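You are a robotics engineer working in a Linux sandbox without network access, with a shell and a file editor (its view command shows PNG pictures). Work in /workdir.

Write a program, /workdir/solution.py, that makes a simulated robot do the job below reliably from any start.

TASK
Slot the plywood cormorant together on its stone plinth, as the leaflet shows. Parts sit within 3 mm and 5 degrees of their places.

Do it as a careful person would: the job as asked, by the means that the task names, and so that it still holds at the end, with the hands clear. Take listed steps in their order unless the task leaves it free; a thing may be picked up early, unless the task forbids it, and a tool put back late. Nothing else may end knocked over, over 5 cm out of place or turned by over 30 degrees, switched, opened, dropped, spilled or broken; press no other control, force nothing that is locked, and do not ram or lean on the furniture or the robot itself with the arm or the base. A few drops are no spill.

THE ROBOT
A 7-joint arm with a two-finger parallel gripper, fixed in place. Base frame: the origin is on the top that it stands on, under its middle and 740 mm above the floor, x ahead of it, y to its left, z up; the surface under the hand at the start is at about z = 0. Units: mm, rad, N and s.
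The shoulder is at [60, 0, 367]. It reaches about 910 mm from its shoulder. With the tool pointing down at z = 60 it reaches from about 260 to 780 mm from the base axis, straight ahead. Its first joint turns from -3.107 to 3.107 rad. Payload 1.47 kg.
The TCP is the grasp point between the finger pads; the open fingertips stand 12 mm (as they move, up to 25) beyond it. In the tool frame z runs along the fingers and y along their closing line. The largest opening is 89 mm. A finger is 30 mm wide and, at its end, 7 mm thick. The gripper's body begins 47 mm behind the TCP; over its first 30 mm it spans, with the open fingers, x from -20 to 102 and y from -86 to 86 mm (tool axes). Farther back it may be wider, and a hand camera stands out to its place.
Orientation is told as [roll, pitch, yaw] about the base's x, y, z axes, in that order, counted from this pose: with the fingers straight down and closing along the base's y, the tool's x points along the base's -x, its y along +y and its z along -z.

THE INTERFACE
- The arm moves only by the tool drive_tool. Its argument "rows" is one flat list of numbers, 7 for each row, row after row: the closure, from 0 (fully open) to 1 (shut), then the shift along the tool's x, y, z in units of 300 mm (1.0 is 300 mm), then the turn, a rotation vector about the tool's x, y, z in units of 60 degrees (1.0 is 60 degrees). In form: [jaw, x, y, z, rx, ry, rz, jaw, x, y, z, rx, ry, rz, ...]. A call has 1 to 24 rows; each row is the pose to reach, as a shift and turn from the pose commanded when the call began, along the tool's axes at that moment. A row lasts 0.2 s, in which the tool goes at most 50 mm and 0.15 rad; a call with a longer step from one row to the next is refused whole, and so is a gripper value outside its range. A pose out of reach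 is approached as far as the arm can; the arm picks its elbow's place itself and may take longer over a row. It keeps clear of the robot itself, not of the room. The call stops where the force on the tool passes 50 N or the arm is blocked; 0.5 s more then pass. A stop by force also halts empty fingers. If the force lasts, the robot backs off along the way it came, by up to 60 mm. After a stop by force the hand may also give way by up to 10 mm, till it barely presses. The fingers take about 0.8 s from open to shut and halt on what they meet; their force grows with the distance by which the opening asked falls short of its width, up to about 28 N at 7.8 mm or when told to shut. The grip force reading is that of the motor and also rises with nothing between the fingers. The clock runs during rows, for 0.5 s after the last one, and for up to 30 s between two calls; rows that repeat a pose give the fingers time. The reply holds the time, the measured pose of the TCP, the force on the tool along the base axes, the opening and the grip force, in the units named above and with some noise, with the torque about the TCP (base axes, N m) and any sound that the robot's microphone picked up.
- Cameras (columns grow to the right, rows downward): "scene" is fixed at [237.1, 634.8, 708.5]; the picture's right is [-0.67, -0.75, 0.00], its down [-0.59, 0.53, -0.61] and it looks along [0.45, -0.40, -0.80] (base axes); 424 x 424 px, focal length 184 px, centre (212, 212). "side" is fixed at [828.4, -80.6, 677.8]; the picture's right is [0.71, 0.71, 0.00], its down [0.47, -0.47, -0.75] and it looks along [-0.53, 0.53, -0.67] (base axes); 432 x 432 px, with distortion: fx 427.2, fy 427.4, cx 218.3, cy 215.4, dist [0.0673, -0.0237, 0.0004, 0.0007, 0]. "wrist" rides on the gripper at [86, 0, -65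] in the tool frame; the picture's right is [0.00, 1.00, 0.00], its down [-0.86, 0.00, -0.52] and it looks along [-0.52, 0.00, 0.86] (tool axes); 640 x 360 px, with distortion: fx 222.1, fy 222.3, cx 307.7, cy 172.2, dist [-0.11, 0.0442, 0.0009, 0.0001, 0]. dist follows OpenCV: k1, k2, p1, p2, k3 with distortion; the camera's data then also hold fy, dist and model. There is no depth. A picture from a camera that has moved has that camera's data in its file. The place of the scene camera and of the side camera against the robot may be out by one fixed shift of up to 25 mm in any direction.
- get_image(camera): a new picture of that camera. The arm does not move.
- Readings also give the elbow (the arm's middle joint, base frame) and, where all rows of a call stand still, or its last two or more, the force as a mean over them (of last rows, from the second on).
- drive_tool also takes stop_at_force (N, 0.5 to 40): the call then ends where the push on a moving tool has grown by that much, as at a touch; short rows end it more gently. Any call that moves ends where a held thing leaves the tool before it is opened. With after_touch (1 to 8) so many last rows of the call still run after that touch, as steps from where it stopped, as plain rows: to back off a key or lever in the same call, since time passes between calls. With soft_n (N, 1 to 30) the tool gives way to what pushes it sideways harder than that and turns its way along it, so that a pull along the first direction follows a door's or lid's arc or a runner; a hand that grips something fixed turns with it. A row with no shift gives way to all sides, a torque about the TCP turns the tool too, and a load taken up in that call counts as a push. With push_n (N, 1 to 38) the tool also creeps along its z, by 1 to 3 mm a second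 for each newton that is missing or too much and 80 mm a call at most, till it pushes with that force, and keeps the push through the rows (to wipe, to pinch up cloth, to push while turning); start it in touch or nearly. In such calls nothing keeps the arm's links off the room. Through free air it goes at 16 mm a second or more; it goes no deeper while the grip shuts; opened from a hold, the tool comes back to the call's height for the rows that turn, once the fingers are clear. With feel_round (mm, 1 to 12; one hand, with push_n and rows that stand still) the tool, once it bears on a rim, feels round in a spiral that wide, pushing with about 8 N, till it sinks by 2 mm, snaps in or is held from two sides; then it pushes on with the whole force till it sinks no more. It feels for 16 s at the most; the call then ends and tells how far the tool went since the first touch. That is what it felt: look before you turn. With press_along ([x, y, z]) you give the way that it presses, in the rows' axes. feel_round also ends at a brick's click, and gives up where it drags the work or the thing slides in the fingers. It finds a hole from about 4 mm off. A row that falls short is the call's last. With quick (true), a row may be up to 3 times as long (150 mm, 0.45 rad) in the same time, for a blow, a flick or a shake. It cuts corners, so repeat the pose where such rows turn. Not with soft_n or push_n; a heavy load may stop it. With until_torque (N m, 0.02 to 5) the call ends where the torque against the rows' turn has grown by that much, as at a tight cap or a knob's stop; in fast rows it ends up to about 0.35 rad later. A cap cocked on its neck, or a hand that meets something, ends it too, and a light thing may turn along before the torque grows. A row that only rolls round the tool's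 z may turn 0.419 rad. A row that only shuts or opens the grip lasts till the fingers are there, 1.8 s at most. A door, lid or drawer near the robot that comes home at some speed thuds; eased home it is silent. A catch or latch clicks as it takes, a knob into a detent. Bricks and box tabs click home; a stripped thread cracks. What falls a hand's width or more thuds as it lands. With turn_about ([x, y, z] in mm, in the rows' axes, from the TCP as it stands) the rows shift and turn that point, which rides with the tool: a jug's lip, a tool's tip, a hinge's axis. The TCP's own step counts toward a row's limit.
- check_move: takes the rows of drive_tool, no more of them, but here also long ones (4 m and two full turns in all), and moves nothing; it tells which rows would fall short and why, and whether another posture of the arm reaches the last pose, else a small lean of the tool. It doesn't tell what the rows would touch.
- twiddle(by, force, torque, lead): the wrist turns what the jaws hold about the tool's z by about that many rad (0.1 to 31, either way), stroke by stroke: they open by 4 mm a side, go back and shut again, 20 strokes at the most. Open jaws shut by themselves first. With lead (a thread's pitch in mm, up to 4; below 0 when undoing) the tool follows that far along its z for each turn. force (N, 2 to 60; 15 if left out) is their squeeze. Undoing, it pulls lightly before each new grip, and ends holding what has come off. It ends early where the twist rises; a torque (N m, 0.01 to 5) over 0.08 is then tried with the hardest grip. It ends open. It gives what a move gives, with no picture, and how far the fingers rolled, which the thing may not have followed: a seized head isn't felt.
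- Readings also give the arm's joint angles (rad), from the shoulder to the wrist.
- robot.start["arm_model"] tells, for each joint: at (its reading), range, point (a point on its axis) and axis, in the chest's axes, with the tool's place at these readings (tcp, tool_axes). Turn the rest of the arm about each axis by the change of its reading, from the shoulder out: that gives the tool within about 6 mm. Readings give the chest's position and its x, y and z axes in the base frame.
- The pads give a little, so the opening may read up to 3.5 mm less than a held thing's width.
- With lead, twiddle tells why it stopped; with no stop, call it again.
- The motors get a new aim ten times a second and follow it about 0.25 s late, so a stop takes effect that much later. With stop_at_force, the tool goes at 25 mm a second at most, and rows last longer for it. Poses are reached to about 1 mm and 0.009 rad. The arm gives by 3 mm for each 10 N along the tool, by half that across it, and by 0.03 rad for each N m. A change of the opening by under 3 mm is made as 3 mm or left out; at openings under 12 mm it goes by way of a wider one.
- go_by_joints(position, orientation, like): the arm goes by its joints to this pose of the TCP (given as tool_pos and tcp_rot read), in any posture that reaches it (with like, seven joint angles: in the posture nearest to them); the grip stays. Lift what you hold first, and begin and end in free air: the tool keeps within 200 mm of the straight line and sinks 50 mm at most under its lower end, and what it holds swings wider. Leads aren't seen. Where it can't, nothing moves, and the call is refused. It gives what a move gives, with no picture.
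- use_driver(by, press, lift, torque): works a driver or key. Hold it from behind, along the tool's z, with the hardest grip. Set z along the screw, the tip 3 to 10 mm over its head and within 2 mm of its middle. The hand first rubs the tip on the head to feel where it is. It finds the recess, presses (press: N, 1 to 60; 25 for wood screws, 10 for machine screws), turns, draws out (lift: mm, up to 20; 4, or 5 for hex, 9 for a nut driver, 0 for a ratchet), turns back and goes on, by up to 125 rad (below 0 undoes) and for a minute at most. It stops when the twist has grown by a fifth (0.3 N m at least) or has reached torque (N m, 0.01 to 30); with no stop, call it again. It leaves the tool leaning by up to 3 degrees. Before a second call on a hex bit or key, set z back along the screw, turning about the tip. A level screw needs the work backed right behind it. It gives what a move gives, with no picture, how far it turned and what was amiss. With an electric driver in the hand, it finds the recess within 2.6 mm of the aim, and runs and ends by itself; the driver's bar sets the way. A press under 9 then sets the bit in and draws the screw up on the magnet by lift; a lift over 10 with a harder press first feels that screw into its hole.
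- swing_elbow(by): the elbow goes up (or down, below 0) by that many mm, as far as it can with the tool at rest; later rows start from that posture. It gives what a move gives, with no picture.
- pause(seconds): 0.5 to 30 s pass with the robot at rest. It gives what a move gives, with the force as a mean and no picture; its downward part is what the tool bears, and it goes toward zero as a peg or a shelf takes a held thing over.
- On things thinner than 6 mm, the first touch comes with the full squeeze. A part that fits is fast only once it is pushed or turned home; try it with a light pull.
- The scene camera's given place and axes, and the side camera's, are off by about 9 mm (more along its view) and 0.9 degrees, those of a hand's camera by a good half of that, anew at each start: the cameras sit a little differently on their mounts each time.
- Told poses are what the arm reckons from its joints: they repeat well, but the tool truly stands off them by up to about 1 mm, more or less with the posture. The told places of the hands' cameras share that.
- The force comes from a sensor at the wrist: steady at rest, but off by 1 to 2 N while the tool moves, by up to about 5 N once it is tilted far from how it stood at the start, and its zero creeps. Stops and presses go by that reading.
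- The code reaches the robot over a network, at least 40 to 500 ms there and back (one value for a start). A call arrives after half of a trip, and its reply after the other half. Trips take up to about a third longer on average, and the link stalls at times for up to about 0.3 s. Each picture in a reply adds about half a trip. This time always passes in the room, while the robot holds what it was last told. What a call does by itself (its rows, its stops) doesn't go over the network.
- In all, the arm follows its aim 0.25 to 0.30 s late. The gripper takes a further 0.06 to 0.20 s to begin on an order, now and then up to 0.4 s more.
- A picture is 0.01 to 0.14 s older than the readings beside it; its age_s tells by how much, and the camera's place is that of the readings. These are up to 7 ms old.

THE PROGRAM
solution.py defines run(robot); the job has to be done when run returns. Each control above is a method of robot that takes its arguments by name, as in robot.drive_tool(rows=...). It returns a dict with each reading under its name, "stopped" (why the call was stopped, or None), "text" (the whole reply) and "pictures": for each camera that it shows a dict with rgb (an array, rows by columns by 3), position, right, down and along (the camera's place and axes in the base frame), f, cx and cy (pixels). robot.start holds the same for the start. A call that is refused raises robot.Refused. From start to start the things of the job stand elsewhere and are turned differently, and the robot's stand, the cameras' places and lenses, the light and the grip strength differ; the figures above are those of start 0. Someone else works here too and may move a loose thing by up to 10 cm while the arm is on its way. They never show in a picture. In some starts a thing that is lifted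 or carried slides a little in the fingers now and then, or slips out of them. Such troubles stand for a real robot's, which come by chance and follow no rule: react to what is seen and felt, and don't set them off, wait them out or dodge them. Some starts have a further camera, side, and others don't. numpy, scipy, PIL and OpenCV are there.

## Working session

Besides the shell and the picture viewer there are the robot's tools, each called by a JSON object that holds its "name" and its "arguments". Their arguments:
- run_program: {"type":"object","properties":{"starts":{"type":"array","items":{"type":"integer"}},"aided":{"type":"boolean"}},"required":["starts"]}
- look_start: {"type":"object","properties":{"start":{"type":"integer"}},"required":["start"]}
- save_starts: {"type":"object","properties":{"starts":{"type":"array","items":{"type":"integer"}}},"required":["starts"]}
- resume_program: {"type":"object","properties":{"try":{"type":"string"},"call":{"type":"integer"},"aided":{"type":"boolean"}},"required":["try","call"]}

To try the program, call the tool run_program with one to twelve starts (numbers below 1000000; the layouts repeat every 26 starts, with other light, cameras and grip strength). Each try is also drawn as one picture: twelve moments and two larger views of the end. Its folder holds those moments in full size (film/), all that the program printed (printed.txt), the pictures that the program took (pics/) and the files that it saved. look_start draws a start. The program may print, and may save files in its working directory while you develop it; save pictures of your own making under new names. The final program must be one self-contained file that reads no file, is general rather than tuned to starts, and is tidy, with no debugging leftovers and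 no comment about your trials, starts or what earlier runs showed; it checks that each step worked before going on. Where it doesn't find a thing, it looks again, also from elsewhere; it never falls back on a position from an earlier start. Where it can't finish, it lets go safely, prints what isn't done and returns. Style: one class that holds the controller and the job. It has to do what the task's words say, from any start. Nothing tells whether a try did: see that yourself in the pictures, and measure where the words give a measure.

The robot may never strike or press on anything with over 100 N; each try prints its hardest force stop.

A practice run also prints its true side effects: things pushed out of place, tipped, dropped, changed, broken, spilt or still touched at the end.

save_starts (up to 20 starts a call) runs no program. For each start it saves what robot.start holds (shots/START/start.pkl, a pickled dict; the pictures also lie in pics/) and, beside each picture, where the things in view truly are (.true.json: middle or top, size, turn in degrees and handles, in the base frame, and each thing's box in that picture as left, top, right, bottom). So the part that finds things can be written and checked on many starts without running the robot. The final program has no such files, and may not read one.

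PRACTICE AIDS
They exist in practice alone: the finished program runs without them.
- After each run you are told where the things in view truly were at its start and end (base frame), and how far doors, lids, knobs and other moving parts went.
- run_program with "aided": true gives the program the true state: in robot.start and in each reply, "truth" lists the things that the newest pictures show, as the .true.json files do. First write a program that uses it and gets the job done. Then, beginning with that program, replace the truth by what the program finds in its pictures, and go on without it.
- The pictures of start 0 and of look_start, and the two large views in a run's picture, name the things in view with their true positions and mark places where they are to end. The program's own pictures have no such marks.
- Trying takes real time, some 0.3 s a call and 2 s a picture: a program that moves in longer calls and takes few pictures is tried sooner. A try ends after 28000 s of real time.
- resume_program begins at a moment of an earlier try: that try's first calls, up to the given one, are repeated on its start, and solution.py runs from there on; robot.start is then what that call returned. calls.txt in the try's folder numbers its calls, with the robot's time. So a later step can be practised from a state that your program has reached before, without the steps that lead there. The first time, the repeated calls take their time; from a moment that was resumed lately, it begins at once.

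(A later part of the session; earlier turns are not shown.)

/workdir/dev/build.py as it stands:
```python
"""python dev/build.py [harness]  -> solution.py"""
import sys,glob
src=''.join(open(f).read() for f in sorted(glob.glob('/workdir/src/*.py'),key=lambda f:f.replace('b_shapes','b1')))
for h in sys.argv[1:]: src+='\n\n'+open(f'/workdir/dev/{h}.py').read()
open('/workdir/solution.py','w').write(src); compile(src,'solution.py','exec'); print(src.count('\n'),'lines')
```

```bash
cd /workdir && cat -n src/e_job.py | sed -n 1,290p
```

```text
     1	
     2	    # ---- finding things ----
     3	
     4	    def tour(self, poses):
     5	        """Takes a picture from each of the poses that can be reached."""
     6	        for pose in poses:
     7	            if self.travel(pose, STROKE):
     8	                yield self.look()
     9	
    10	    def overview(self):
    11	        """Looks over the table from high up until the plinth shows. Gives that picture."""
    12	        for azimuth, pitch in itertools.product((25, -20, 70), (-25, -5)):
    13	            self.drive(shift((410 - self.tool()[2, 3]) * Z) @ self.tool(), 30)
    14	            pose = shift(60 * X) @ turn(Z, azimuth) @ shift((400, 0, 430)) @ turn(Y, pitch) @ turn(X, 180)
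    15	            self.swing(pose, self.solve(pose))
    16	            view = self.look()
    17	            score, plinth = self.spot_plinth([view], self.camera(view)[:3, 3])
    18	            if score > 0.6:
    19	                self.poses['plinth'] = plinth
    20	                return view
    21	        raise RuntimeError('the plinth is not to be seen')
    22	
    23	    def sweep(self, middle):
    24	        """Pictures of the board from above its four quarters, from slightly different places each time."""
    25	        views = []
    26	        for x, y in np.array(((-180, -80), (180, -80), (180, 80), (-180, 80))) + self.random.uniform(-20, 20, (4, 2)):
    27	            over = [middle @ shift((x * inset, y, 260)) @ turn(Z, yaw * np.sign(y)) @ turn(X, 180)
    28	                    for inset in (1, 0.5) for yaw in (90, -90)]
    29	            views += itertools.islice(self.tour(over), 1)
    30	        return views
    31	
    32	    def explore(self):
    33	        """Finds the plinth, calibrates the hand's camera on it, and finds the board, the parts and their racks."""
    34	        views = [self.overview()]
    35	        self.balance_white(views[0])
    36	        plinth = self.poses['plinth']
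    37	        self.walls = [plinth @ turn(Z, side) @ shift(195 * Y) for side in (0, 180)]
    38	        azimuth = np.degrees(np.arctan2(plinth[1, 3], plinth[0, 3] - 60))
    39	        views += self.tour(viewpoint(apply(plinth, 30 * Z), distance, azimuth + yaw, pitch, roll)
    40	                           for distance, yaw, pitch, roll in ((320, 135, 0, 0), (300, 90, 10, 20), (290, 45, -20, 0),
    41	                                                              (310, -45, 0, -20), (290, -90, -20, 0),
    42	                                                              (310, -135, 10, 0)))
    43	        views += self.sweep(plinth)
    44	        poses, support = self.fit(['plinth'], views, (10, 10, 3, 0, 0, 5), (10, 6, 3, 1.5), mount=(6, 6, 6, 1, 1, 1))
    45	        if support < 0.75:
    46	            raise RuntimeError('the plinth could not be measured')
    47	        self.poses.update(poses)
    48	        self.ground, board = poses['plinth'][2, 3], self.spot_board(views)
    49	        for name in PARTS:
    50	            self.seek(name, views, [plan_grid(board, *BOARD[:2], 4)], 0.3, 0.5)
    51	        if 'body' not in self.poses:
    52	            raise RuntimeError('the body was not found')
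    53	        behind = apply(inv(board), self.poses['body'][:3, 3])[1] > 0
    54	        self.walls = [board @ turn(Z, 0 if behind else 180) @ shift((BOARD[1] + 10) * Y)]
    55	        self.racks = {name: self.poses[name] for name in PARTS if name in self.poses and self.standing(self.poses[name])}
    56	        self.board, self.headroom = shift((self.ground - board[2, 3]) * Z) @ board, 0
    57	
    58	    def survey(self):
    59	        """Finds the sculpture and all loose parts anew."""
    60	        self.doubt, self.headroom = True, 190
    61	        views = self.sweep(self.board)
    62	        known, (_, spotted) = self.poses['plinth'], self.spot_plinth(views, self.board[:3, 3])
    63	        fits = []
    64	        for pose in (known, spotted, spotted @ turn(Z, 180)):
    65	            self.poses.update(self.carried(self.stack('plinth'), pose))
    66	            poses, _ = self.fit(['plinth'], views, (5, 5, 1, 0, 0, 3), (12, 6, 3, 1.5))
    67	            self.poses.update(self.carried(self.stack('plinth'), poses['plinth']))
    68	            poses, support = self.fit(self.stack('plinth'), views, (1, 1, 1, 0, 0, 1))
    69	            fits.append((support + 0.1 * (pose is known), poses['plinth']))
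    70	        self.poses.update(self.carried(self.stack('plinth'), max(fits, key=rating)[1]))
    71	        if not self.measure_sculpture(views):
    72	            self.poses.update(self.carried(self.stack('plinth'), known))
    73	            raise RuntimeError('the sculpture was not found')
    74	        areas = [plan_grid(self.board, BOARD[0] + margin, BOARD[1] + margin, 5) for margin in (10, 200)]
    75	        for name in PARTS[len(self.built):]:
    76	            self.seek(name, views, areas, 0.02, 0.5)
    77	        self.doubt, self.headroom = False, 0
    78	
    79	    def seek(self, name, views, areas, least, sure):
    80	        """Tells whether a loose part shows with the least support, and corrects or forgets its pose.
    81	
    82	        Until its support is sure, the grids of places in areas are searched one after another.
    83	        """
    84	        found = [(least, None)] + ([self.measure(name, self.poses[name], views)] if name in self.poses else [])
    85	        for area, standing in itertools.product(areas, (True, False)):
    86	            if max(map(rating, found)) < sure:
    87	                found += [self.measure(name, pose, views) for pose in self.search(name, views, area, standing)]
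    88	        support, pose = max(found, key=rating)
    89	        if pose is not None and support < sure:
    90	            centre = shift(SOLIDS[name].centre)
    91	            rolled = [pose @ centre @ turn(Y, roll) @ inv(centre) for roll in range(20, 360, 20)]
    92	            support, pose = max(found + [self.measure(name, guess, views) for guess in rolled], key=rating)
    93	        if pose is not None:
    94	            self.poses[name] = pose
    95	        return pose is not None
    96	
    97	    def standing(self, pose):
    98	        return tilt(pose) < 12 and abs(pose[2, 3] - self.ground) < 2
    99	
   100	    def measure(self, name, guess, views):
   101	        """Corrects a guess at a loose part's pose. Gives how well the pictures bear it out, and the pose."""
   102	        def rate(pose, spread, bonus):
   103	            self.poses[name] = pose
   104	            poses, support = self.fit([name], views, spread, pivot=pose @ shift(SOLIDS[name].centre))
   105	            self.poses.update(poses)
   106	            return support + bonus - self.blemish(name, views), self.poses.pop(name)
   107	
   108	        results = [rate(guess, (4, 4, 4, 5, 5, 5), 0)]
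   109	        if tilt(guess) < 12 and abs(guess[2, 3] - self.ground) < 5:
   110	            support, pose = rate(shift((*guess[:2, 3], self.ground)) @ turn(Z, heading(guess)), (5, 5, 0.5, 0, 0, 5), 0.15)
   111	            if self.standing(pose):
   112	                results.append((support, shift((self.ground - pose[2, 3]) * Z) @ pose))
   113	        return max(results, key=rating)
   114	
   115	    def close_looks(self, name):
   116	        """Takes pictures of a thing from nearby: from four sides, and then squarely at its faces."""
   117	        pose, obstacles = self.poses[name], self.obstacles()
   118	        target = apply(pose, SOLIDS[name].centre)
   119	        facing = heading(pose @ turn(Z, 90)) if not lying(pose) else heading(pose)
   120	        for slant, yaws in ((0.6, [facing + 45 + 90 * k for k in range(4)]), (0.95, [facing, facing + 180])):
   121	            while yaws:
   122	                yaw = min(yaws, key=lambda yaw: abs(wrap(np.radians(yaw - heading(self.tool())))))
   123	                yaws.remove(yaw)
   124	                poses = (leaned_out(viewpoint(target, distance, yaw, slant=slant), target, lean)
   125	                         for lean in (0, 15, 30) for distance in range(190, 300, 25))
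   126	                roomy = (pose for pose in poses
   127	                         if self.clearance(pose, STROKE, obstacles, 23) > 22 and self.strain([pose]) < 3)
   128	                yield from itertools.islice(self.tour(roomy), 1)
   129	
   130	    def locate(self, name):
   131	        """Measures a loose part from nearby; one that may have moved gets all the looks and a search."""
   132	        if name not in self.poses:
   133	            self.doubt = True
   134	            raise RuntimeError(f'the {name} part was not found')
   135	        views, place = [], apply(self.poses[name], SOLIDS[name].centre)
   136	        for view in self.close_looks(name):
   137	            views.append(view)
   138	            if len(views) > 1 and name not in self.handled:
   139	                known = self.poses[name]
   140	                support, pose = self.measure(name, known, views)
   141	                if support > 0.5 and self.standing(pose) and difference(pose, self.racks.get(name, pose))[0] < 5:
   142	                    self.poses[name] = self.racks[name] = pose
   143	                    return
   144	                self.poses[name] = known
   145	        if len(views) < 2 or not self.seek(name, views, [plan_grid(shift(place), 90, 90, 4)], 0.3, 1):
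   146	            self.decoys.append((name, place))
   147	            self.doubt = True
   148	            raise RuntimeError(f'the {name} part is not where it seemed to be')
   149	
   150	    # ---- the sculpture ----
   151	
   152	    def stack(self, base):
   153	        """A thing and all that has been built onto it."""
   154	        return [base] + [name for part in self.built if JOINTS[part].base == base for name in self.stack(part)]
   155	
   156	    def carried(self, names, pose):
   157	        """The poses of things when the first goes to that pose and the rest go along."""
   158	        return {name: pose @ inv(self.poses[names[0]]) @ self.poses[name] for name in names}
   159	
   160	    def seat(self, name):
   161	        return self.poses[JOINTS[name].base] @ JOINTS[name].seat
   162	
   163	    def measure_sculpture(self, views):
   164	        """Corrects the sculpture's place, and its lean in the joints. Tells whether the pictures show it there.
   165	
   166	        A body that has left the plinth no longer counts as built, nor what was on it.
   167	        """
   168	        for names in (self.stack('plinth'), ['plinth']):
   169	            poses, support = self.fit(names, views, (5, 5, 1, 0, 0, 3))
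   170	            if support > 0.5:
   171	                break
   172	        else:
   173	            return False
   174	        self.poses.update(self.carried(self.stack('plinth'), poses['plinth']))
   175	        if 'body' in self.built:
   176	            fits = (self.fit(self.stack('body'), views, (0.5, 0.3, 0.5, 1, 0.5, 0.3), (3, 1.5)),
   177	                    self.fit(self.stack('body'), views, (2, 1, 2, 2, 4, 1), (12, 6, 3, 1.5)))
   178	            poses, support = max(fits, key=lambda fit: fit[1] - 0.05 * cant(fit[0]['body']))
   179	            if support > 0.3:
   180	                self.poses.update(poses)
   181	            elif self.doubt:
   182	                del self.built[1:]
   183	            else:
   184	                return False
   185	        self.level('plinth', self.ground)
   186	        if 'body' in self.built:
   187	            self.level('body', self.seat('body')[2, 3] + 30 * np.radians(cant(self.poses['body'])))
   188	        return True
   189	
   190	    def level(self, base, height):
   191	        """Corrects the known height of a thing and of all that it bears."""
   192	        self.poses.update(self.carried(self.stack(base), shift((height - self.poses[base][2, 3]) * Z) @ self.poses[base]))
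   193	
   194	    def cocked(self):
   195	        return 'body' in self.built and cant(self.poses['body']) > 1.7
   196	
   197	    def press_body(self):
   198	        """Presses the body home with the shut fingers, over the middle of its foot."""
   199	        body, obstacles = self.poses['body'], self.obstacles()
   200	        points = apply(inv(body), np.vstack([apply(self.poses[name], SOLIDS[name].cloud) for name in self.stack('body')]))
   201	        points = points[(abs(points[:, 0]) < 15) & (abs(points[:, 1]) < 25)]
   202	        top = apply(body, points[points[:, 2].argmax()])
   203	        poses = [shift(top + 10 * Z) @ turn(Z, heading(body) + yaw) @ DOWN @ shift(-fingertip(6) * Z)
   204	                 for yaw in range(0, 360, 90)]
   205	        pose = min(poses, key=lambda pose: self.strain([pose]) + self.crowding([pose], 6, obstacles))
   206	        if self.travel(pose, 6):
   207	            self.lower(pose[2, 3] - 16, 12)
   208	            self.drive(shift(40 * Z) @ pose, 10)
   209	        self.doubt = True
   210	
   211	    def seated(self, name, views):
   212	        """Whether the pictures show a part to sit in its seat, or None if they do not show it near there."""
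   213	        seat, centre = self.seat(name), shift(SOLIDS[name].centre)
   214	        self.poses[name] = seat
   215	        poses, support = self.fit([name], views, (2, 2, 3, 2, 2, 2), pivot=seat @ centre)
   216	        distance, angle = difference(seat @ centre, poses[name] @ centre)
   217	        return bool(distance < 2.5 and angle < 4.5) if support > 0.4 else None
   218	
   219	    def inspect(self, name):
   220	        """Tells whether a part is seen to sit in its seat, and counts it as built if so.
   221	
   222	        If the second wing has displaced the first, both are taken up again.
   223	        """
   224	        views = []
   225	        for view in self.close_looks(name):
   226	            views.append(view)
   227	            if len(views) > 1 and self.measure_sculpture(views) and self.seated(name, views):
   228	                self.built.append(name)
   229	                if name == 'wing2' and self.seated('wing1', views) is False:
   230	                    del self.built[-2:]
   231	                return True
   232	        return False
   233	
   234	    # ---- choosing a grip ----
   235	
   236	    def strain(self, poses):
   237	        """A cost for nearing the wrist's or the elbow's limit at these poses; infinite if one is out of reach."""
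   238	        postures = [self.posture(pose) for pose in poses]
   239	        if any(joints is None for joints in postures):
   240	            return np.inf
   241	        elbow, wrist = np.array(postures)[:, [3, 6]].T
   242	        return 10 * max(0, 0.7 - elbow.min()) + 8 * max(0, abs(wrist).max() - 2.5) + 0.3 * np.ptp(wrist)
   243	
   244	    def crowding(self, poses, opening, obstacles):
   245	        """A cost for the hand's nearness to things at these poses; infinite if it would touch one."""
   246	        gap = 5
   247	        for pose in poses:
   248	            gap = self.clearance(pose, opening, obstacles, gap)
   249	            if gap < 0.5:
   250	                return np.inf
   251	        return 2 * (5 - gap)
   252	
   253	    def exit(self, name, pose, obstacles):
   254	        """The shifts by which a part leaves its place: straight up, or first out from under an overhang."""
   255	        points = apply(pose, SOLIDS[name].cloud[::3])
   256	        ways = [[45 * Z]] + [[lift * Z, lift * Z + aside, 45 * Z + aside]
   257	                             for distance, lift, yaw in itertools.product((25, 50, 80), (25, 14), range(0, 360, 45))
   258	                             for aside in [apply(turn(Z, yaw), distance * X)]]
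   259	        for shifts in ways:
   260	            corners = [shift(offset) for offset in (14 * Z, *shifts, shifts[-1] + 110 * Z)]
   261	            if all(np.isinf(obstacles.query(apply(step, points), distance_upper_bound=3)[0]).all()
   262	                   for start, end in zip(corners, corners[1:]) for step in path(start, end, 4)):
   263	                return shifts
   264	        return ways[0]
   265	
   266	    def berths(self, grip, opening, seats, play, obstacles, trials):
   267	        """Tries the seats that seem roomiest for a grip.
   268	
   269	        Yields the cost, the seat, and by how much, up to the play, the hand has to stop short of it.
   270	        """
   271	        costs = slant_cost(seats @ grip) + 0.15 * tilt(seats)
   272	        seats, costs = seats[costs < np.inf], costs[costs < np.inf]
   273	        balls = np.einsum('nij,bj->nbi', (seats @ grip)[:, :3], np.insert(HAND_BALLS[:, :3], 3, 1, axis=1))
   274	        room = (obstacles.query(balls, distance_upper_bound=110)[0] - HAND_BALLS[:, 3]).min(1, initial=25)
   275	        stretch = np.maximum(abs(norm(balls[:, -1] - SHOULDER, axis=1) - 480) - 130, 0)
   276	        for index in np.argsort(costs - 0.4 * room + 0.1 * stretch + self.random.uniform(0, 3, len(seats)))[:trials]:
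   277	            place, rise = seats[index] @ grip, 0
   278	            while rise <= play and (gap := self.clearance(shift(rise * Z) @ place, opening, obstacles.data, 2)) < 1.8:
   279	                rise += 2 - gap
   280	            if rise <= play:
   281	                stations = [shift(height * Z) @ place for height in (rise + 5, 30, 50, 70, 95)]
   282	                cost = costs[index] + 0.3 * rise + self.crowding(stations, opening, obstacles.data)
   283	                if cost < np.inf and (strain := self.strain([place, shift(50 * Z) @ place])) < np.inf:
   284	                    yield cost + strain, seats[index], rise
   285	
   286	    def plan(self, name, grips, seats, joint):
   287	        """A good way to take a part to one of the seats, or None."""
   288	        pose, others, seats = self.poses[name], cKDTree(self.obstacles(name)), np.reshape(seats, (-1, 4, 4))
   289	        around, shifts = np.vstack([others.data, apply(pose, SOLIDS[name].cloud)]), self.exit(name, pose, others)
   290	        best, limit = None, np.inf
```

```bash
cd /workdir && cat -n src/e_job.py | sed -n 290,560p; cat dev/h.py dev/drop.py
```

```text
   290	        best, limit = None, np.inf
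   291	        for cost, grip, opening in sorted(((cost + slant_cost(pose @ grip), grip, opening)
   292	                                           for cost, grip, opening in grips), key=rating):
   293	            if cost >= limit:
   294	                break
   295	            cost += slant_cost(seats[::1 + len(seats) // 200] @ grip).min(initial=np.inf) / 2
   296	            pick = shift(2 * (opening > 20) * Z) @ pose @ grip
   297	            ready = pick @ shift(-45 * Z)
   298	            if cost < limit:
   299	                cost += 5 * sum(max(difference(pick, miss)) < 12 for miss in self.misses)
   300	                cost += self.crowding([pick, pick @ shift(-20 * Z), ready, shift(50 * Z) @ ready], opening, around)
   301	            if cost < limit:
   302	                leaving = [shift(offset) @ pick for offset in (3 * Z, 15 * Z, *shifts, shifts[-1] + 45 * Z)]
   303	                cost += self.crowding(leaving, max(6, opening - 12), others.data)
   304	            if cost < limit:
   305	                cost += self.strain([pick, ready, shift(45 * Z) @ pick])
   306	            for extra, seat, rise in self.berths(grip, opening, seats, joint.play, others, 12) if cost < limit else ():
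   307	                if cost + extra < limit:
   308	                    limit = cost + extra - 0.3
   309	                    best = SimpleNamespace(grip=grip, opening=opening, exit=shifts, seat=seat, rise=rise, joint=joint)
   310	        return best
   311	
   312	    def free_seats(self, name, attitudes):
   313	        """Poses on the board with room for a part, in these attitudes turned every way about the vertical.
   314	
   315	        The body is too large for the bare patches and may lie on empty racks.
   316	        """
   317	        shape, obstacles, seats = SOLIDS[name], self.obstacles(name), []
   318	        level = self.board @ shift(RAIL_HEIGHT * (name == 'body') * Z)
   319	        low = cKDTree(obstacles[(obstacles[:, 2] > level[2, 3] + 3) & (obstacles[:, 2] < 130), :2])
   320	        places = plan_grid(level, BOARD[0] - 20, BOARD[1] - 25, 25).reshape(-1, 3)
   321	        for yaw, attitude in itertools.product(range(0, 360, 20), attitudes):
   322	            pose = turn(Z, yaw) @ frame(attitude[:3, :3]) @ shift(-shape.centre)
   323	            points = apply(pose, shape.cloud)
   324	            spread = places[:, None] + points[::len(points) // 60]
   325	            free = np.isinf(low.query(spread[..., :2], distance_upper_bound=12)[0]).all(1)
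   326	            seats += [shift(place - points[:, 2].min() * Z) @ pose for place in places[free]]
   327	        return np.reshape(seats, (-1, 4, 4))
   328	
   329	    def stands(self, name, least=-1):
   330	        """Seats in which a part stands upright, or with its z rising by more than least, each lot with its joint.
   331	
   332	        They lie in the empty racks and, for the low parts, on the bare board.
   333	        """
   334	        def empty(rack):
   335	            return all(norm(apply(pose, SOLIDS[other].centre)[:2] - rack[:2, 3]) > 35
   336	                       for other, pose in self.poses.items() if other != name)
   337	
   338	        poses = [stance for stance in stances(name) if stance[2, 2] > min(least, 0.99)]
   339	        racks = [rack @ shift(np.mean(RAIL_ENDS[other]) * X) for other, rack in self.racks.items()
   340	                 if other == name or name != 'body']
   341	        racked = [rack @ turn(Z, flip) @ pose for rack in filter(empty, racks) for flip in (0, 180) for pose in poses]
   342	        free = self.free_seats(name, [pose for pose in poses if name in RIB_SLOTS and tilt(pose) < 35])
   343	        return [(np.reshape(racked, (-1, 4, 4)), INTO_RACK), (free, ONTO_FOOT)]
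   344	
   345	    def handy_seats(self, name, grips, stands):
   346	        """Flat poses on the board from which a part can be taken to one of the stands."""
   347	        flat = shift((self.ground + 3) * Z) @ turn(X, np.copysign(90, self.poses[name][2, 1]))
   348	        flat = shift(self.board[:3, 3] * (1, 1, 0)) @ flat
   349	        seats, others, found = self.free_seats(name, [flat]), cKDTree(self.obstacles(name)), []
   350	        cloud = apply(flat, SOLIDS[name].cloud)
   351	        for cost, grip, opening in sorted(grips, key=lambda grip: grip[0] + slant_cost(flat @ grip[1])):
   352	            if len(found) > 60 or slant_cost(flat @ grip) == np.inf:
   353	                break
   354	            if self.clearance(shift(2 * Z) @ flat @ grip, opening, cloud, 1) > 0.7:
   355	                onward = (berth for stand, joint in stands
   356	                          for berth in self.berths(grip, opening, stand, joint.play, others, 6))
   357	                if next(onward, None):
   358	                    found += [seat for _, seat, _ in self.berths(grip, opening, seats, 4, others, 12)]
   359	        return found
   360	
   361	    # ---- handling ----
   362	
   363	    def pick(self, name, way):
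   364	        """Takes a part and lifts it clear. A grip that fails is remembered as a miss."""
   365	        pose = self.poses[name] @ way.grip
   366	        self.misses.append(pose)
   367	        if not self.travel(pose @ shift(-45 * Z), way.opening):
   368	            raise RuntimeError(f'there is no way to the {name} part')
   369	        self.handled.add(name)
   370	        self.settle(pose @ shift(-28 * Z))
   371	        if not self.drive(pose, 4, stop_at_force=5) and difference(self.tool(), pose)[0] > 4:
   372	            self.release(way.opening)
   373	            raise RuntimeError(f'the fingers met something beside the {name} part')
   374	        self.set_fingers(0)
   375	        if not max(3, way.opening - 20) < self.now['width'] < way.opening - 3:
   376	            self.release(way.opening)
   377	            raise RuntimeError(f'the fingers missed the {name} part')
   378	        self.misses.pop()
   379	        error = inv(self.tool()) @ pose
   380	        self.held, self.grip = name, way.grip @ shift(-error[:3, 3] * (1, 0, 1))
   381	        *via, goal = (shift(offset) @ self.tool() for offset in way.exit)
   382	        self.move(goal, 5, via=via, stop_at_force=15)
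   383	
   384	    def release(self, opening):
   385	        """Lets go and draws the fingers back."""
   386	        self.held = None
   387	        self.set_fingers(opening)
   388	        self.drive(self.tool() @ shift(-45 * Z), 12)
   389	
   390	    def lower(self, height, push):
   391	        """Goes down to a height. After a touch the hand gives way, which leads it toward a slot's middle."""
   392	        above = self.tool()
   393	        for turn_number in range(4):
   394	            start = self.tool()
   395	            if self.drive(shift((height - start[2, 3]) * Z) @ start, 1.5, stop_at_force=push):
   396	                return
   397	            sunk, strayed = (start - self.tool())[2, 3], norm((above - self.tool())[:2, 3])
   398	            if self.tool()[2, 3] < height + 2 or turn_number and sunk < 0.5 or strayed > 5:
   399	                return
   400	
   401	    def peck(self, way, offset):
   402	        """Lifts the held part a little, shifts it to an offset from its seat and lowers it.
   403	
   404	        Tells whether it was free to shift. It is never drawn far up, since a wedged part would lift the work.
   405	        """
   406	        home, lifted = way.seat @ shift(offset) @ self.grip, shift(3 * Z) @ self.tool()
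   407	        free = self.drive(shift((lifted - home)[2, 3] * Z) @ home, 0.6, via=[lifted], stop_at_force=4)
   408	        self.lower(home[2, 3] + way.rise, way.joint.push)
   409	        return free
   410	
   411	    def insert(self, way):
   412	        """Feels the held part into its seat and lets go. Tells whether it did.
   413	
   414	        It keeps hold of a part that meets no slot of the sculpture at all, or that has slid far in the fingers.
   415	        """
   416	        joint, home, aim, stops, resisted = way.joint, way.seat @ self.grip, np.zeros(3), [], 0
   417	        self.settle(shift((joint.entry + 7) * Z) @ home)
   418	        self.lower(home[2, 3] + way.rise - (joint is ONTO_FOOT), joint.push)
   419	        for pecks_left in range(12 if joint.leeway.size else 0, 0, -1):
   420	            offset = apply(inv(way.seat), (way.seat + self.tool() - home)[:3, 3])
   421	            stops.append(((self.tool() - home)[2, 3], offset if dipped(joint, offset[2]) else aim))
   422	            (deepest, best), (highest, _) = min(stops, key=rating), max(stops, key=rating)
   423	            slid = max(0, highest - joint.entry)
   424	            wedged = joint.base in PARTS and len(stops) > 1 and 4 < stops[-2][0] - stops[-1][0] < 10
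   425	            if deepest - slid < max(joint.play, way.rise + 1.5) or wedged or resisted > 2:
   426	                break
   427	            outside = joint.base != 'board' and deepest > joint.entry - 4 and not resisted
   428	            if outside and (pecks_left == 1 or slid > 14 or norm((offset - aim)[:2]) > 5):
   429	                self.grip = shift(slid * Z) @ self.grip
   430	                return False
   431	            aim = likeliest_offset(stops, joint) if pecks_left > 1 else best * (1, 1, 0)
   432	            resisted += not self.peck(way, aim)
   433	        self.release(way.opening)
   434	        return True
   435	
   436	    def carry(self, way):
   437	        if not self.travel(shift((way.joint.entry + 20) * Z) @ way.seat @ self.grip, 0):
   438	            raise RuntimeError(f'there is no way to carry the {self.held} part')
   439	
   440	    def aim(self, name, way):
   441	        """Corrects the sculpture's place across a part's slot by a picture. Tells whether it shows there."""
   442	        base, seat = way.joint.base, self.seat(name)
   443	        names = ['orange', 'yellow', 'red'] if base == 'orange' else self.stack(base)
   444	        poses, support = self.fit(names, [self.look()], (0, 2, 0, 0, 0, 0.5 * (base == 'plinth')), pivot=seat)
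   445	        if support > 0.18:
   446	            self.poses.update(poses)
   447	            way.seat = self.seat(name) @ inv(seat) @ way.seat
   448	        return support > 0.18
   449	
   450	    def fit_in(self, name, way):
   451	        """Slots the held part into the sculpture."""
   452	        self.carry(way)
   453	        hover = self.tool()
   454	        if not self.aim(name, way):
   455	            self.doubt = True
   456	            raise RuntimeError('the sculpture is not where it was')
   457	        if not self.insert(way):
   458	            self.move(hover, 5, stop_at_force=15)
   459	            raise RuntimeError(f'the {name} part does not go in')
   460	
   461	    def set_down(self, way):
   462	        self.carry(way)
   463	        self.insert(way)
   464	
   465	    def put_back(self):
   466	        """Stands the held part in an empty rack or, failing that, sets it down wherever it can."""
   467	        name, opening = self.held, min(self.now['width'] + 10, STROKE)
   468	        self.drive(shift(20 * Z) @ self.tool(), 5, stop_at_force=15)
   469	        for seats, joint in (*self.stands(name), (self.free_seats(name, [self.poses[name]]), ONTO_FACE)):
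   470	            way = self.held and self.plan(name, [(0, self.grip, opening)], seats, joint)
   471	            if way:
   472	                self.attempt(self.set_down, way)
   473	        if self.held:
   474	            self.lower(self.ground, ONTO_FACE.push)
   475	            self.release(opening)
   476	            self.doubt = True
   477	
   478	    def transfer(self, name, grips, seats, joint):
   479	        """Moves a part to one of the seats, if there is a way. Tells whether there was."""
   480	        way = self.plan(name, grips, seats, joint)
   481	        if way:
   482	            self.pick(name, way)
   483	            self.set_down(way)
   484	        return bool(way)
   485	
   486	    def rescue(self, name):
   487	        """Brings a part that cannot be fitted from where it is one step on: onto its foot, or to a better place."""
   488	        pose, grips = self.poses[name], [*face_grips(name), *edge_grips(name)]
   489	        stands = self.stands(name)[::-1] if lying(pose) else self.stands(name, pose[2, 2] + 0.2)
   490	        if not (any(self.transfer(name, grips, *stand) for stand in stands)
   491	                or self.transfer(name, grips, self.handy_seats(name, grips, self.stands(name)), ONTO_FACE)
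   492	                or self.transfer(name, grips, self.free_seats(name, [pose]), ONTO_FACE)):
   493	            raise RuntimeError(f'the {name} part cannot be taken from where it is')
   494	
   495	    # ---- the job ----
   496	
   497	    def install(self, name):
   498	        """One step toward bringing a part to its seat."""
   499	        centre = SOLIDS[name].centre
   500	        if name in self.poses and norm(apply(self.poses[name] - self.seat(name), centre)) < 10 and self.inspect(name):
   501	            return
   502	        self.locate(name)
   503	        seats = [self.seat(name) @ flip for flip in flips(name)]
   504	        way = self.plan(name, top_grips(name), seats, JOINTS[name])
   505	        if not way:
   506	            self.rescue(name)
   507	            return
   508	        self.pick(name, way)
   509	        self.fit_in(name, way)
   510	        if not self.inspect(name):
   511	            raise RuntimeError(f'the {name} part does not sit in its place')
   512	
   513	    def let_go(self):
   514	        """Frees the fingers after a setback."""
   515	        if self.held:
   516	            self.put_back()
   517	        elif self.opening == 0:
   518	            self.release(min(self.now['width'] + 14, STROKE))
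   519	
   520	    def step(self):
   521	        self.let_go()
   522	        if self.board is None:
   523	            self.explore()
   524	        if self.doubt:
   525	            self.survey()
   526	        if self.cocked():
   527	            self.press_body()
   528	        else:
   529	            self.install(PARTS[len(self.built)])
   530	
   531	    def attempt(self, action, *arguments):
   532	        try:
   533	            action(*arguments)
   534	        except (RuntimeError, self.robot.Refused) as setback:
   535	            print(f'Setback: {setback}.')
   536	
   537	    def build(self):
   538	        steps = Counter()
   539	        while len(self.built) < len(PARTS) and steps[len(self.built)] < 24:
   540	            steps[len(self.built)] += 1
   541	            self.attempt(self.step)
   542	        self.attempt(self.let_go)
   543	        self.attempt(self.drive, shift(max(0, 330 - self.tool()[2, 3]) * Z) @ self.tool(), 30)
   544	        missing = PARTS[len(self.built):]
   545	        print(f'Not done: {", ".join(missing)}.' if missing else 'The cormorant is complete.')
   546	
   547	
   548	def run(robot):
   549	    Cormorant(robot).build()
import pickle,time,traceback
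np.set_printoptions(precision=1,suppress=True,linewidth=200)
def six(T): return np.r_[T[:3,3],np.degrees(rotation_vector(T))]
class Dev(Cormorant):
    log=[]; tag=''; truth=[]; full=[]
    def say(s,*a):
        s.full.append('%.0f '%s.now['t']+' '.join(str(x) for x in a))
    def look(s):
        r=s.robot; got=[]
        s.robot=SimpleNamespace(get_image=lambda camera:(got.append(r.get_image(camera=camera)),got[0])[1])
        try: v=super().look()
        finally: s.robot=r
        d=got[0]; s.truth=d.get('truth') or []; s.watch(); v.n=len(s.log)
        st=dict(poses={k:p.copy() for k,p in s.poses.items()},racks=dict(s.racks),built=list(s.built),held=s.held,grip=s.grip,mount=s.mount.copy(),white=s.white,ground=s.ground,board=s.board,walls=s.walls,headroom=s.headroom)
        s.log.append((s.tag,s.truth,{k:x for k,x in s.now.items() if k not in('pictures','truth')},dict(d['pictures']['wrist']),st)); return v
    last={}
    def watch(s):
        for t in s.truth:
            if 'size' not in t or 'centre' not in t: continue
            if t['name'] in('stone plinth','sculpture board'):
                o=s.last.get(t['name'])
                if o and norm(np.subtract(o['centre'],t['centre']))>2.5: s.say('MOVED',t['name'],o['centre'],t['centre'],o['yaw'],t['yaw']); print(s.full[-1])
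                s.last[t['name']]=t
    def off(s,n,T=None):
        T=s.poses[n] if T is None else T; b=SOLIDS[n].box; c=apply(T,b.mean(0)); z=b[1]-b[0]
        ts=[t for t in s.now.get('truth') or s.truth if 'size' in t and 'centre' in t and abs(t['size'][0]-z[0])<1.6 and abs(t['size'][2]-z[2])<.9]
        P=s.last.get('stone plinth')
        if not ts or not P: return '?'
        t=min(ts,key=lambda t:norm(t['centre']-c)); d=P['centre']-apply(s.poses['plinth'],15*Z)
        return '%s tilt %s'%(T[:3,:3].T@(t['centre']-c-d),t['tilt'])
    def fit(s,names,views,spread,*a,**k):
        p,sup=super().fit(names,views,spread,*a,**k); n=names[0]; c=shift(SOLIDS[n].centre)
        s.say('   fit',n,len(names),[v.n for v in views] if len(views)<5 else len(views),six(inv(s.poses[n]@c)@p[n]@c),'%.2f'%sup); return p,sup
    def survey(s):
        s.tag='survey'; s.say('survey'); super().survey(); s.say('mount',s.mount,'ground %.1f'%s.ground,'missing',[n for n in PARTS if n not in s.poses])
    def explore(s):
        s.tag='explore'; super().explore(); s.say('mount',s.mount,'ground %.1f'%s.ground,'missing',[n for n in PARTS if n not in s.poses])
    def locate(s,n):
        s.tag='loc_'+n; super().locate(n); s.say('located',n,s.off(n),'est tilt %.0f lean %.0f'%(tilt(s.poses[n]),np.degrees(np.arcsin(abs(s.poses[n][2,1])))),apply(inv(s.board)@s.poses[n],SOLIDS[n].centre))
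    def inspect(s,n):
        s.tag='insp_'+n; ok=super().inspect(n); s.say('INSPECT',n,ok,s.off(n,s.seat(n))); s.story+=[n+'.']*(ok and n in s.troubled); return ok
    troubled=set()
    def plan(s,n,*a,**k):
        t=time.process_time(); w=super().plan(n,*a,**k); s.say('plan',n,w and 'rise %.1f %s'%(w.rise,six(w.grip@DOWN)),'cpu %.1f'%(time.process_time()-t)); return w
    def pick(s,n,w):
        s.tag='pick_'+n
        if s.joint: s.story.append('%s>%s%.0f'%('face' if w.opening<=20 else 'edge','rack' if s.joint is INTO_RACK else 'foot' if s.joint is ONTO_FOOT else 'board',tilt(w.seat))); s.say('TRANSFER',n,s.story[-1],'tilts %.0f %.0f'%(180-tilt(s.poses[n]@w.grip),180-tilt(w.seat@w.grip)),'open %.0f'%w.opening,'exit',w.exit[-1]); s.joint=None
        super().pick(n,w); s.tag='held_'+n; s.say('picked',n,s.now['width'],s.off(n))
    home=None
    def lower(s,z,push):
        super().lower(z,push)
        if s.home is not None and s.held:
            h=(s.tool()-s.home)[2,3]; e=inv(s.aimed)@s.tool()@inv(s.grip); s.say('peck %.1f'%h,'rise %.1f'%s.rise,'at',e[:2,3],s.off(s.held),s.note); s.note=''; s.n+=1
    def peck(s,*a):
        s.jams+=[1]; free=super().peck(*a)
        if not free: s.full[-1]+=' R'
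        return free
    def insert(s,w):
        seat,j=w.seat,w.joint
        s.aimed=seat; s.home=seat@s.grip; s.rise=w.rise; s.note=''; s.n=0
        if j.base=='board': s.look()
        try: return super().insert(w)
        finally:
            s.home=None
            if s.n>3: s.story.append('p%d'%s.n)
    def press_body(s): s.say('PRESS',np.degrees(s.poses['body'][2,0])); s.story.append('PRESS'); super().press_body()
    def take(s,r):
        if r.get('sound'): s.say('sound',r['sound'])
        if r['stopped'] and 'force' not in r['stopped'] and 'push' not in r['stopped']: s.say('stopped',r['stopped'][:80])
        super().take(r)
    def drive(s,g,step,**k):
        ok=super().drive(g,step,**k)
        if not ok and k.get('stop_at_force',99)>12: s.say('STOP',s.now['stopped'],s.now['ft_force'],six(inv(s.tool())@g),s.now['joint angles'])
        return ok
    jams=[]
    def swing(s,g,q):
        t=s.now['t']; q0=s.now['joint angles']
        if not super().swing(g,q): s.say('REFUSED',q0,q); s.story.append('REFUSED'); return False
        s.say('   swing dq %.2f t %.1f err %.2f'%(abs(q-q0).max(),s.now['t']-t,abs(q-s.now['joint angles']).max()),np.array(difference(g,s.tool()))); return True
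    def posture(s,p,like=None):
        q=super().posture(p,like)
        if q is None and s.solve(p,like) is not None: s.say('   barred',p[:3,3])
        return q
    def route(s,g,o):
        r=super().route(g,o)
        if r is None: s.say('no route',s.tool()[:3,3],g[:3,3])
        return r
    def attempt(s,f,*a):
        try: f(*a)
        except (RuntimeError,s.robot.Refused) as e: s.say('SETBACK',e); s.story.append('!'+str(e).replace('the ','')[:34])
    story=[]; cap=2300
    def step(s):
        if s.now['t']>s.cap and not s.held: raise TimeoutError('cap')
        super().step()
    def transfer(s,n,g,seats,j):
        s.joint=j; s.seats=seats; ok=super().transfer(n,g,seats,j); s.joint=None; return ok
    joint=None
HARNESS=[Dev]
def run(robot):
    j=HARNESS[-1](robot); t=time.time()
    try: j.build()
    except TimeoutError: print('CAP',j.built[-1:])
    except Exception: traceback.print_exc()
    finally:
        print(' '.join(j.story)); print('t',j.now['t'],'pics',len(j.log),'real %.0f cpu %.0f'%(time.time()-t,time.process_time()),'jams',len(j.jams))
        open('full.txt','w').write('\n'.join(j.full)+'\n'); pickle.dump(j.log,open('log.pkl','wb'))
class Drop(Dev):
    dropping=None
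    def drive(s,goal,step,via=(),**k):
        if s.held not in s.plans or not len(via): return super().drive(goal,step,via=via,**k)
        d=s.plans.pop(s.held); c=[s.tool(),*via,goal]; P=[p for a,b in zip(c,c[1:]) for p in path(a,b,step)]
        i=int(np.clip(d*len(P),0,len(P)-1))
        if i>15: super().drive(P[i-12],step,via=P[:i-12]); P=P[i-11:]; i=11
        P=[s.tool()] if d<0 else P[:i+3]
        rows=[(1 if j<i else .8,*e[:3,3]/300,*rotation_vector(e)*3/np.pi) for j,e in enumerate(inv(s.tool())@np.array(P+P[-1:]*2))]
        n,s.held=s.held,None; s.take(s.robot.drive_tool(rows=np.ravel(rows).tolist())); del s.poses[n]; s.doubt=True; s.troubled.add(n)
        s.say('DROP',n,'%.2f'%d,s.tool()[:3,3]); raise RuntimeError('DROP '+n)
    def build(s):
        rng=np.random.default_rng(int(abs(sum(s.now['joint angles']))*1e4+s.now['pictures']['wrist']['rgb'].sum()))
        s.plans={n:rng.uniform(0,1) for n in (rng.choice(list(RIB_SLOTS)),rng.choice(PARTS))}; super().build()
HARNESS.append(Drop)
```

```bash
cd /workdir && cp -r src tmp/src_bak4 && python dev/build.py && ls runs | tail -15 && cat dev/lg.sh dev/q3.py dev/q4.py dev/q7.py dev/p1.py
```

```text
1427 lines
023_start14
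024_start0
024_start14
025_start1
025_start10
025_start14
025_start16
025_start17
025_start22
025_start23
025_start24
025_start25
025_start3
025_start4
025_start6
# lg.sh run from to [pattern to drop]
awk -v a=$2 -v b=$3 '$1>=a && $1<=b' /workdir/runs/$1/full.txt | grep -vE "swing dq|^[0-9]+ +fit |mount|plan \w+ None${4:+|$4}" | sed -E 's/  +/ /g; s/\[ /[/g; s/ \]/]/g; s/cpu.*//' | cut -c1-130
from p2 import *
def last_state(run,n):
    L=pickle.load(open(f'/workdir/runs/{run}/log.pkl','rb')); i=max(i for i,l in enumerate(L[:-8]) if l[0]=='loc_'+n); l=L[i]
    st=int(run.split('start')[1]); s=P(SimpleNamespace(start=pickle.load(open(f'/workdir/shots/{st}/start.pkl','rb')))); s.__dict__.update(l[4]); s.now=l[2]; s.acts=[]; s.calls=0; s.headroom=0
    return s,L,i
if __name__=='__main__':
  ims=[]
  for run in ('020_start10','020_start20'):
    s,L,i=last_state(run,'body'); ims+=[L[i][3]['rgb'],L[i-2][3]['rgb']]
    pose=s.poses['body']; others=s.obstacles('body'); around=np.vstack([others,apply(pose,SOLIDS['body'].cloud)])
    for kind,gs in (('face',face_grips('body')),('edge',edge_grips('body'))):
        gs=list(gs); ok=[]
        for c,g,o in gs:
            if slant_cost(pose@g)==np.inf: continue
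            pick=shift(2*(o>20)*Z)@pose@g; ready=pick@shift(-45*Z)
            a=s.crowding([pick,pick@shift(-20*Z),ready,shift(50*Z)@ready],o,around)
            if a<np.inf:
                b=s.crowding([shift(h*Z)@pick for h in (3,15,45,90)],max(6,o-12),others); st=s.strain([pick,ready,shift(45*Z)@pick]); ok.append((c,a,b,st,o,180-tilt(pick),*g[:3,3]))
        print(run,kind,len(gs),len(ok)); print(np.array(ok)[:12])
    print([len(x[0]) for x in s.stands('body')],len(s.free_seats('body',[pose])),len(s.free_seats('body',[turn(X,90)])))
  cv2.imwrite('/workdir/tmp/q3.png',np.vstack([np.hstack(ims[:2]),np.hstack(ims[2:])])[...,::-1])
from q3 import *
for run in ('020_start10','020_start20'):
    s,L,i=last_state(run,'body'); n='body'; t=time.process_time()
    for k in range(4):
        w=s.plan(n,top_grips(n),[s.seat(n)@q for q in flips(n)],JOINTS[n])
        if w: s.acts.append('OK'); break
        try: s.rescue(n)
        except RuntimeError as e: s.acts.append('NONE'); break
        s.acts.append(str(apply(inv(s.board)@s.poses[n],SOLIDS[n].centre).round()))
    print(run[4:],n,*s.acts,'%.0fs'%(time.process_time()-t),flush=True)
from p2 import *
ims=[]
for f in sorted(glob.glob('/workdir/runs/025*/log.pkl')+glob.glob('/workdir/runs/020*/log.pkl')):
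    L=pickle.load(open(f,'rb')); st=int(f.split('start')[1].split('/')[0]); s=P(SimpleNamespace(start=pickle.load(open(f'/workdir/shots/{st}/start.pkl','rb'))))
    P0=None
    for l in L:
        for t in l[1]:
            if t['name']=='stone plinth': P0=t
        n=l[4]['held']
        if not n or l[2]['width']<10 or lying(l[4]['poses'][n]): continue
        s.__dict__.update(l[4]); v=O.view(s,l); b=SOLIDS[n].box; z=b[1]-b[0]
        ts=[t for t in l[1] if 'size' in t and abs(t['size'][0]-z[0])<1.6 and abs(t['size'][2]-z[2])<.9]
        if not ts: continue
        T=s.poses[n]; c=apply(T,b.mean(0)); t=min(ts,key=lambda t:norm(t['centre']-c)); d=P0['centre']-apply(s.poses['plinth'],15*Z)
        err=lambda T:T[:3,:3].T@(t['centre']-apply(T,b.mean(0))-d)
        p,sup=s.fit([n],[v],(3,0.5,3,1.5,6,1.5),(16,8,4,2),pivot=s.tool()@shift(fingertip(l[2]['width'])*Z))
        lean=lambda T:np.degrees(np.arcsin(T[2,1]))
        print(f.split('/')[-2][:3],st,n,'w%.0f'%l[2]['width'],'y %.1f -> %.1f'%(err(T)[1],err(p[n])[1]),'z %.1f -> %.1f'%(err(T)[2],err(p[n])[2]),'sup %.2f'%sup,'lean %.1f'%lean(p[n]),'tilt %.0f est %.1f true %s'%(tilt(T),tilt(p[n]),t['tilt']))
        if n in('wing1','wing2','wave','body'): s.poses.update(p); ims.append(O.draw(s,v,[n],1))
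ims=ims[:12]
cv2.imwrite('/workdir/tmp/q3.png',np.vstack([np.hstack(ims[i:i+3]) for i in range(0,len(ims)-2,3)])[...,::-1])
from d1 import *
R={**pickle.load(open('/workdir/data/poses0.pkl','rb')),**pickle.load(open('/workdir/data/poses1.pkl','rb'))}
class P(Cormorant):
    def posture(s,p,like=None): return s.solve(p,like)
    def transfer(s,n,grips,seats,joint):
        w=s.plan(n,grips,seats,joint); s.calls+=1
        if w:
            s.acts.append(('rack' if joint is INTO_RACK else 'foot' if joint is ONTO_FOOT else 'board')+'(%s a%.0f r%.0f t%.0f>%.0f)'%('face' if w.opening<=20 else 'edge',tilt(w.seat),w.rise,*[np.degrees(np.arccos(-(T@w.grip)[2,2])) for T in (s.poses[n],w.seat)])); s.poses[n]=shift(np.r_[s.random.normal(0,1.5,2),0])@w.seat@turn(Y,s.random.normal()*2*(joint is ONTO_FACE))
        return bool(w)
    def seat(s,n):
        b=JOINTS[n].base
        return (s.poses[b] if b=='plinth' or b in s.built else s.seat(b))@JOINTS[n].seat
def make(f):
    st,n,sw,cl=pickle.load(open(f,'rb')); s=P(SimpleNamespace(start=pickle.load(open(f'/workdir/shots/{st}/start.pkl','rb')))); s.__dict__.update(cl[0][4]); s.headroom=0; s.now=cl[-1][2]
    s.poses={k:p for k,p in s.poses.items() if k=='plinth' or k in s.built}
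    for k in PARTS[PARTS.index(n)+1:]:
        if k in s.racks: s.poses[k]=s.racks[k]
    s.poses[n]=R[f]; s.acts=[]; s.calls=0
    return s,st,n
if __name__=='__main__':
  for f in FILES[int(sys.argv[1])::2]:
    if R[f] is None: continue
    s,st,n=make(f); t0=time.process_time(); p0=s.poses[n]
    for k in range(4):
        w=s.plan(n,top_grips(n),[s.seat(n)@q for q in flips(n)],JOINTS[n])
        if w: s.acts.append('OK'); break
        try: s.rescue(n)
        except RuntimeError as e: s.acts.append('NONE'); break
    if s.acts!=['OK']: print(st,n,'%.0f'%np.degrees(np.arcsin(abs(p0[2,1]))),apply(inv(s.board)@p0,SOLIDS[n].centre).round(),*s.acts,'%.0fs'%(time.process_time()-t0),flush=True)
```

```bash
cd /workdir && for r in runs/025*; do echo "== $r"; tail -n 6 $r/printed.txt | cut -c1-700; done
```

```text
== runs/025_start1
The cormorant is complete.
p11 p13 !orange part does not sit in its pl !orange part is not where it seemed edge>foot0 !brown part slipped out of fingers !DROP tail edge>board90 edge>foot0 REFUSED tail. !DROP wing1 wing1.
t 1530.7 pics 140 real 2935 cpu 279 jams 24
== runs/025_start10
The cormorant is complete.
!wave part slipped out of fingers !orange part slipped out of fingers !DROP orange edge>foot0 orange. p12 !wing1 part does not go in !wing1 part slipped out of fingers edge>rack5 !wing2 part slipped out of fingers edge>board90 edge>rack101 !wing2 part slipped out of fingers edge>rack101 !fingers met something beside wing2 edge>rack5 p13
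t 1535.3 pics 144 real 3039 cpu 352 jams 23
== runs/025_start14
The cormorant is complete.
p13 !DROP white edge>board90 edge>foot0 edge>rack0 white. !DROP yellow edge>board90 edge>foot0 yellow.
t 1885.2 pics 112 real 3801 cpu 347 jams 14
== runs/025_start16
Not done: wave, body, white, yellow, orange, red, brown, tail, wing1, wing2.
!wave part slipped out of fingers edge>board90 edge>board90 edge>rack90 p8 !wave part slipped out of fingers edge>board90 !wave part slipped out of fingers !wave part cannot be taken from whe !wave part cannot be taken from whe !wave part cannot be taken from whe !wave part cannot be taken from whe !wave part cannot be taken from whe !wave part cannot be taken from whe !wave part cannot be taken from whe !wave part cannot be taken from whe !wave part cannot be taken from whe !wave part cannot be taken from whe !wave part cannot be taken from whe !wave part cannot be taken from whe !wave part cannot be taken from whe !wave part cannot be taken from whe !wave part cannot be taken from whe !wav
t 2350.4 pics 104 real 4535 cpu 1527 jams 8
== runs/025_start17
CAP ['red']
p9 !wave part does not sit in its plac p9 !wave part does not sit in its plac p6 !white part slipped out of fingers edge>board90 edge>foot0 REFUSED !DROP orange edge>foot0 orange. !DROP brown edge>board90 !fingers missed brown part !brown part cannot be taken from wh !brown part cannot be taken from wh !brown part cannot be taken from wh !brown part cannot be taken from wh !brown part cannot be taken from wh !brown part cannot be taken from wh !brown part cannot be taken from wh !brown part cannot be taken from wh !brown part cannot be taken from wh !brown part cannot be taken from wh !brown part cannot be taken from wh !brown part cannot be taken from wh edge>board90 !fingers missed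 brown p
t 2343.0 pics 205 real 4918 cpu 822 jams 21
== runs/025_start22
The cormorant is complete.
!DROP white edge>board90 edge>foot0 !fingers met something beside white white. !DROP red edge>board90 edge>foot0 red. !wing2 part slipped out of fingers edge>rack5 !wing2 part slipped out of fingers edge>rack5 p13 edge>rack5 p12 edge>rack5 p13 edge>rack5
t 1982.6 pics 156 real 4064 cpu 553 jams 35
== runs/025_start23
The cormorant is complete.
p6 !wave part does not sit in its plac !DROP orange REFUSED REFUSED REFUSED REFUSED !arm stopped short (out of reach) REFUSED REFUSED REFUSED REFUSED !arm stopped short (out of reach) REFUSED REFUSED REFUSED REFUSED !arm stopped short (out of reach) REFUSED REFUSED REFUSED REFUSED !arm stopped short (out of reach) REFUSED REFUSED REFUSED REFUSED !arm stopped short (out of reach) REFUSED REFUSED REFUSED REFUSED !arm stopped short (out of reach) orange. !DROP brown face>rack60 face>rack30 brown.
t 1569.8 pics 148 real 2766 cpu 361 jams 7
== runs/025_start24
CAP ['brown']
!DROP body edge>rack3 body. !DROP tail edge>board90 !tail part slipped out of fingers edge>board90 !tail part slipped out of fingers edge>board90 !tail part slipped out of fingers edge>board90 !tail part slipped out of fingers edge>board90 !tail part slipped out of fingers edge>board90 !tail part slipped out of fingers edge>board90 !tail part slipped out of fingers edge>board90 !tail part slipped out of fingers edge>board90 !tail part slipped out of fingers edge>board90 !tail part slipped out of fingers edge>board90 !tail part slipped out of fingers edge>board90 !tail part slipped out of fingers edge>board90 !tail part slipped out of fingers edge>board90 !tail part slipped out of fingers edg
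t 2334.6 pics 228 real 5097 cpu 978 jams 1
== runs/025_start25
The cormorant is complete.
!DROP brown edge>rack30 !fingers missed brown part edge>rack60 p13 edge>foot30 brown. !DROP wing2 edge>rack5 wing2.
t 1234.2 pics 104 real 2266 cpu 231 jams 12
== runs/025_start3
> Overload resolution failed:
>  - image is not a numpy array, neither a scalar
>  - Expected Ptr<cv::UMat> for argument 'image'

!DROP wave edge>rack90 p4 edge>rack90 !wave part slipped out of fingers
t 346.5 pics 29 real 819 cpu 195 jams 3
== runs/025_start4
The cormorant is complete.
!DROP yellow edge>board90 edge>foot0 REFUSED !fingers met something beside yello edge>foot0 yellow. !wing2 part slipped out of fingers !DROP wing2 wing2.
t 1098.6 pics 109 real 2392 cpu 252 jams 2
== runs/025_start6
> Overload resolution failed:
>  - image is not a numpy array, neither a scalar
>  - Expected Ptr<cv::UMat> for argument 'image'

!DROP tail tail. !DROP wing2 edge>rack5 !wing2 part slipped out of fingers edge>rack5 !fingers missed wing2 part edge>rack101 !there is no way to wing2 part edge>rack101 !there is no way to wing2 part edge>rack101 !there is no way to carry wing2 par
t 979.6 pics 97 real 1954 cpu 230 jams 0
```

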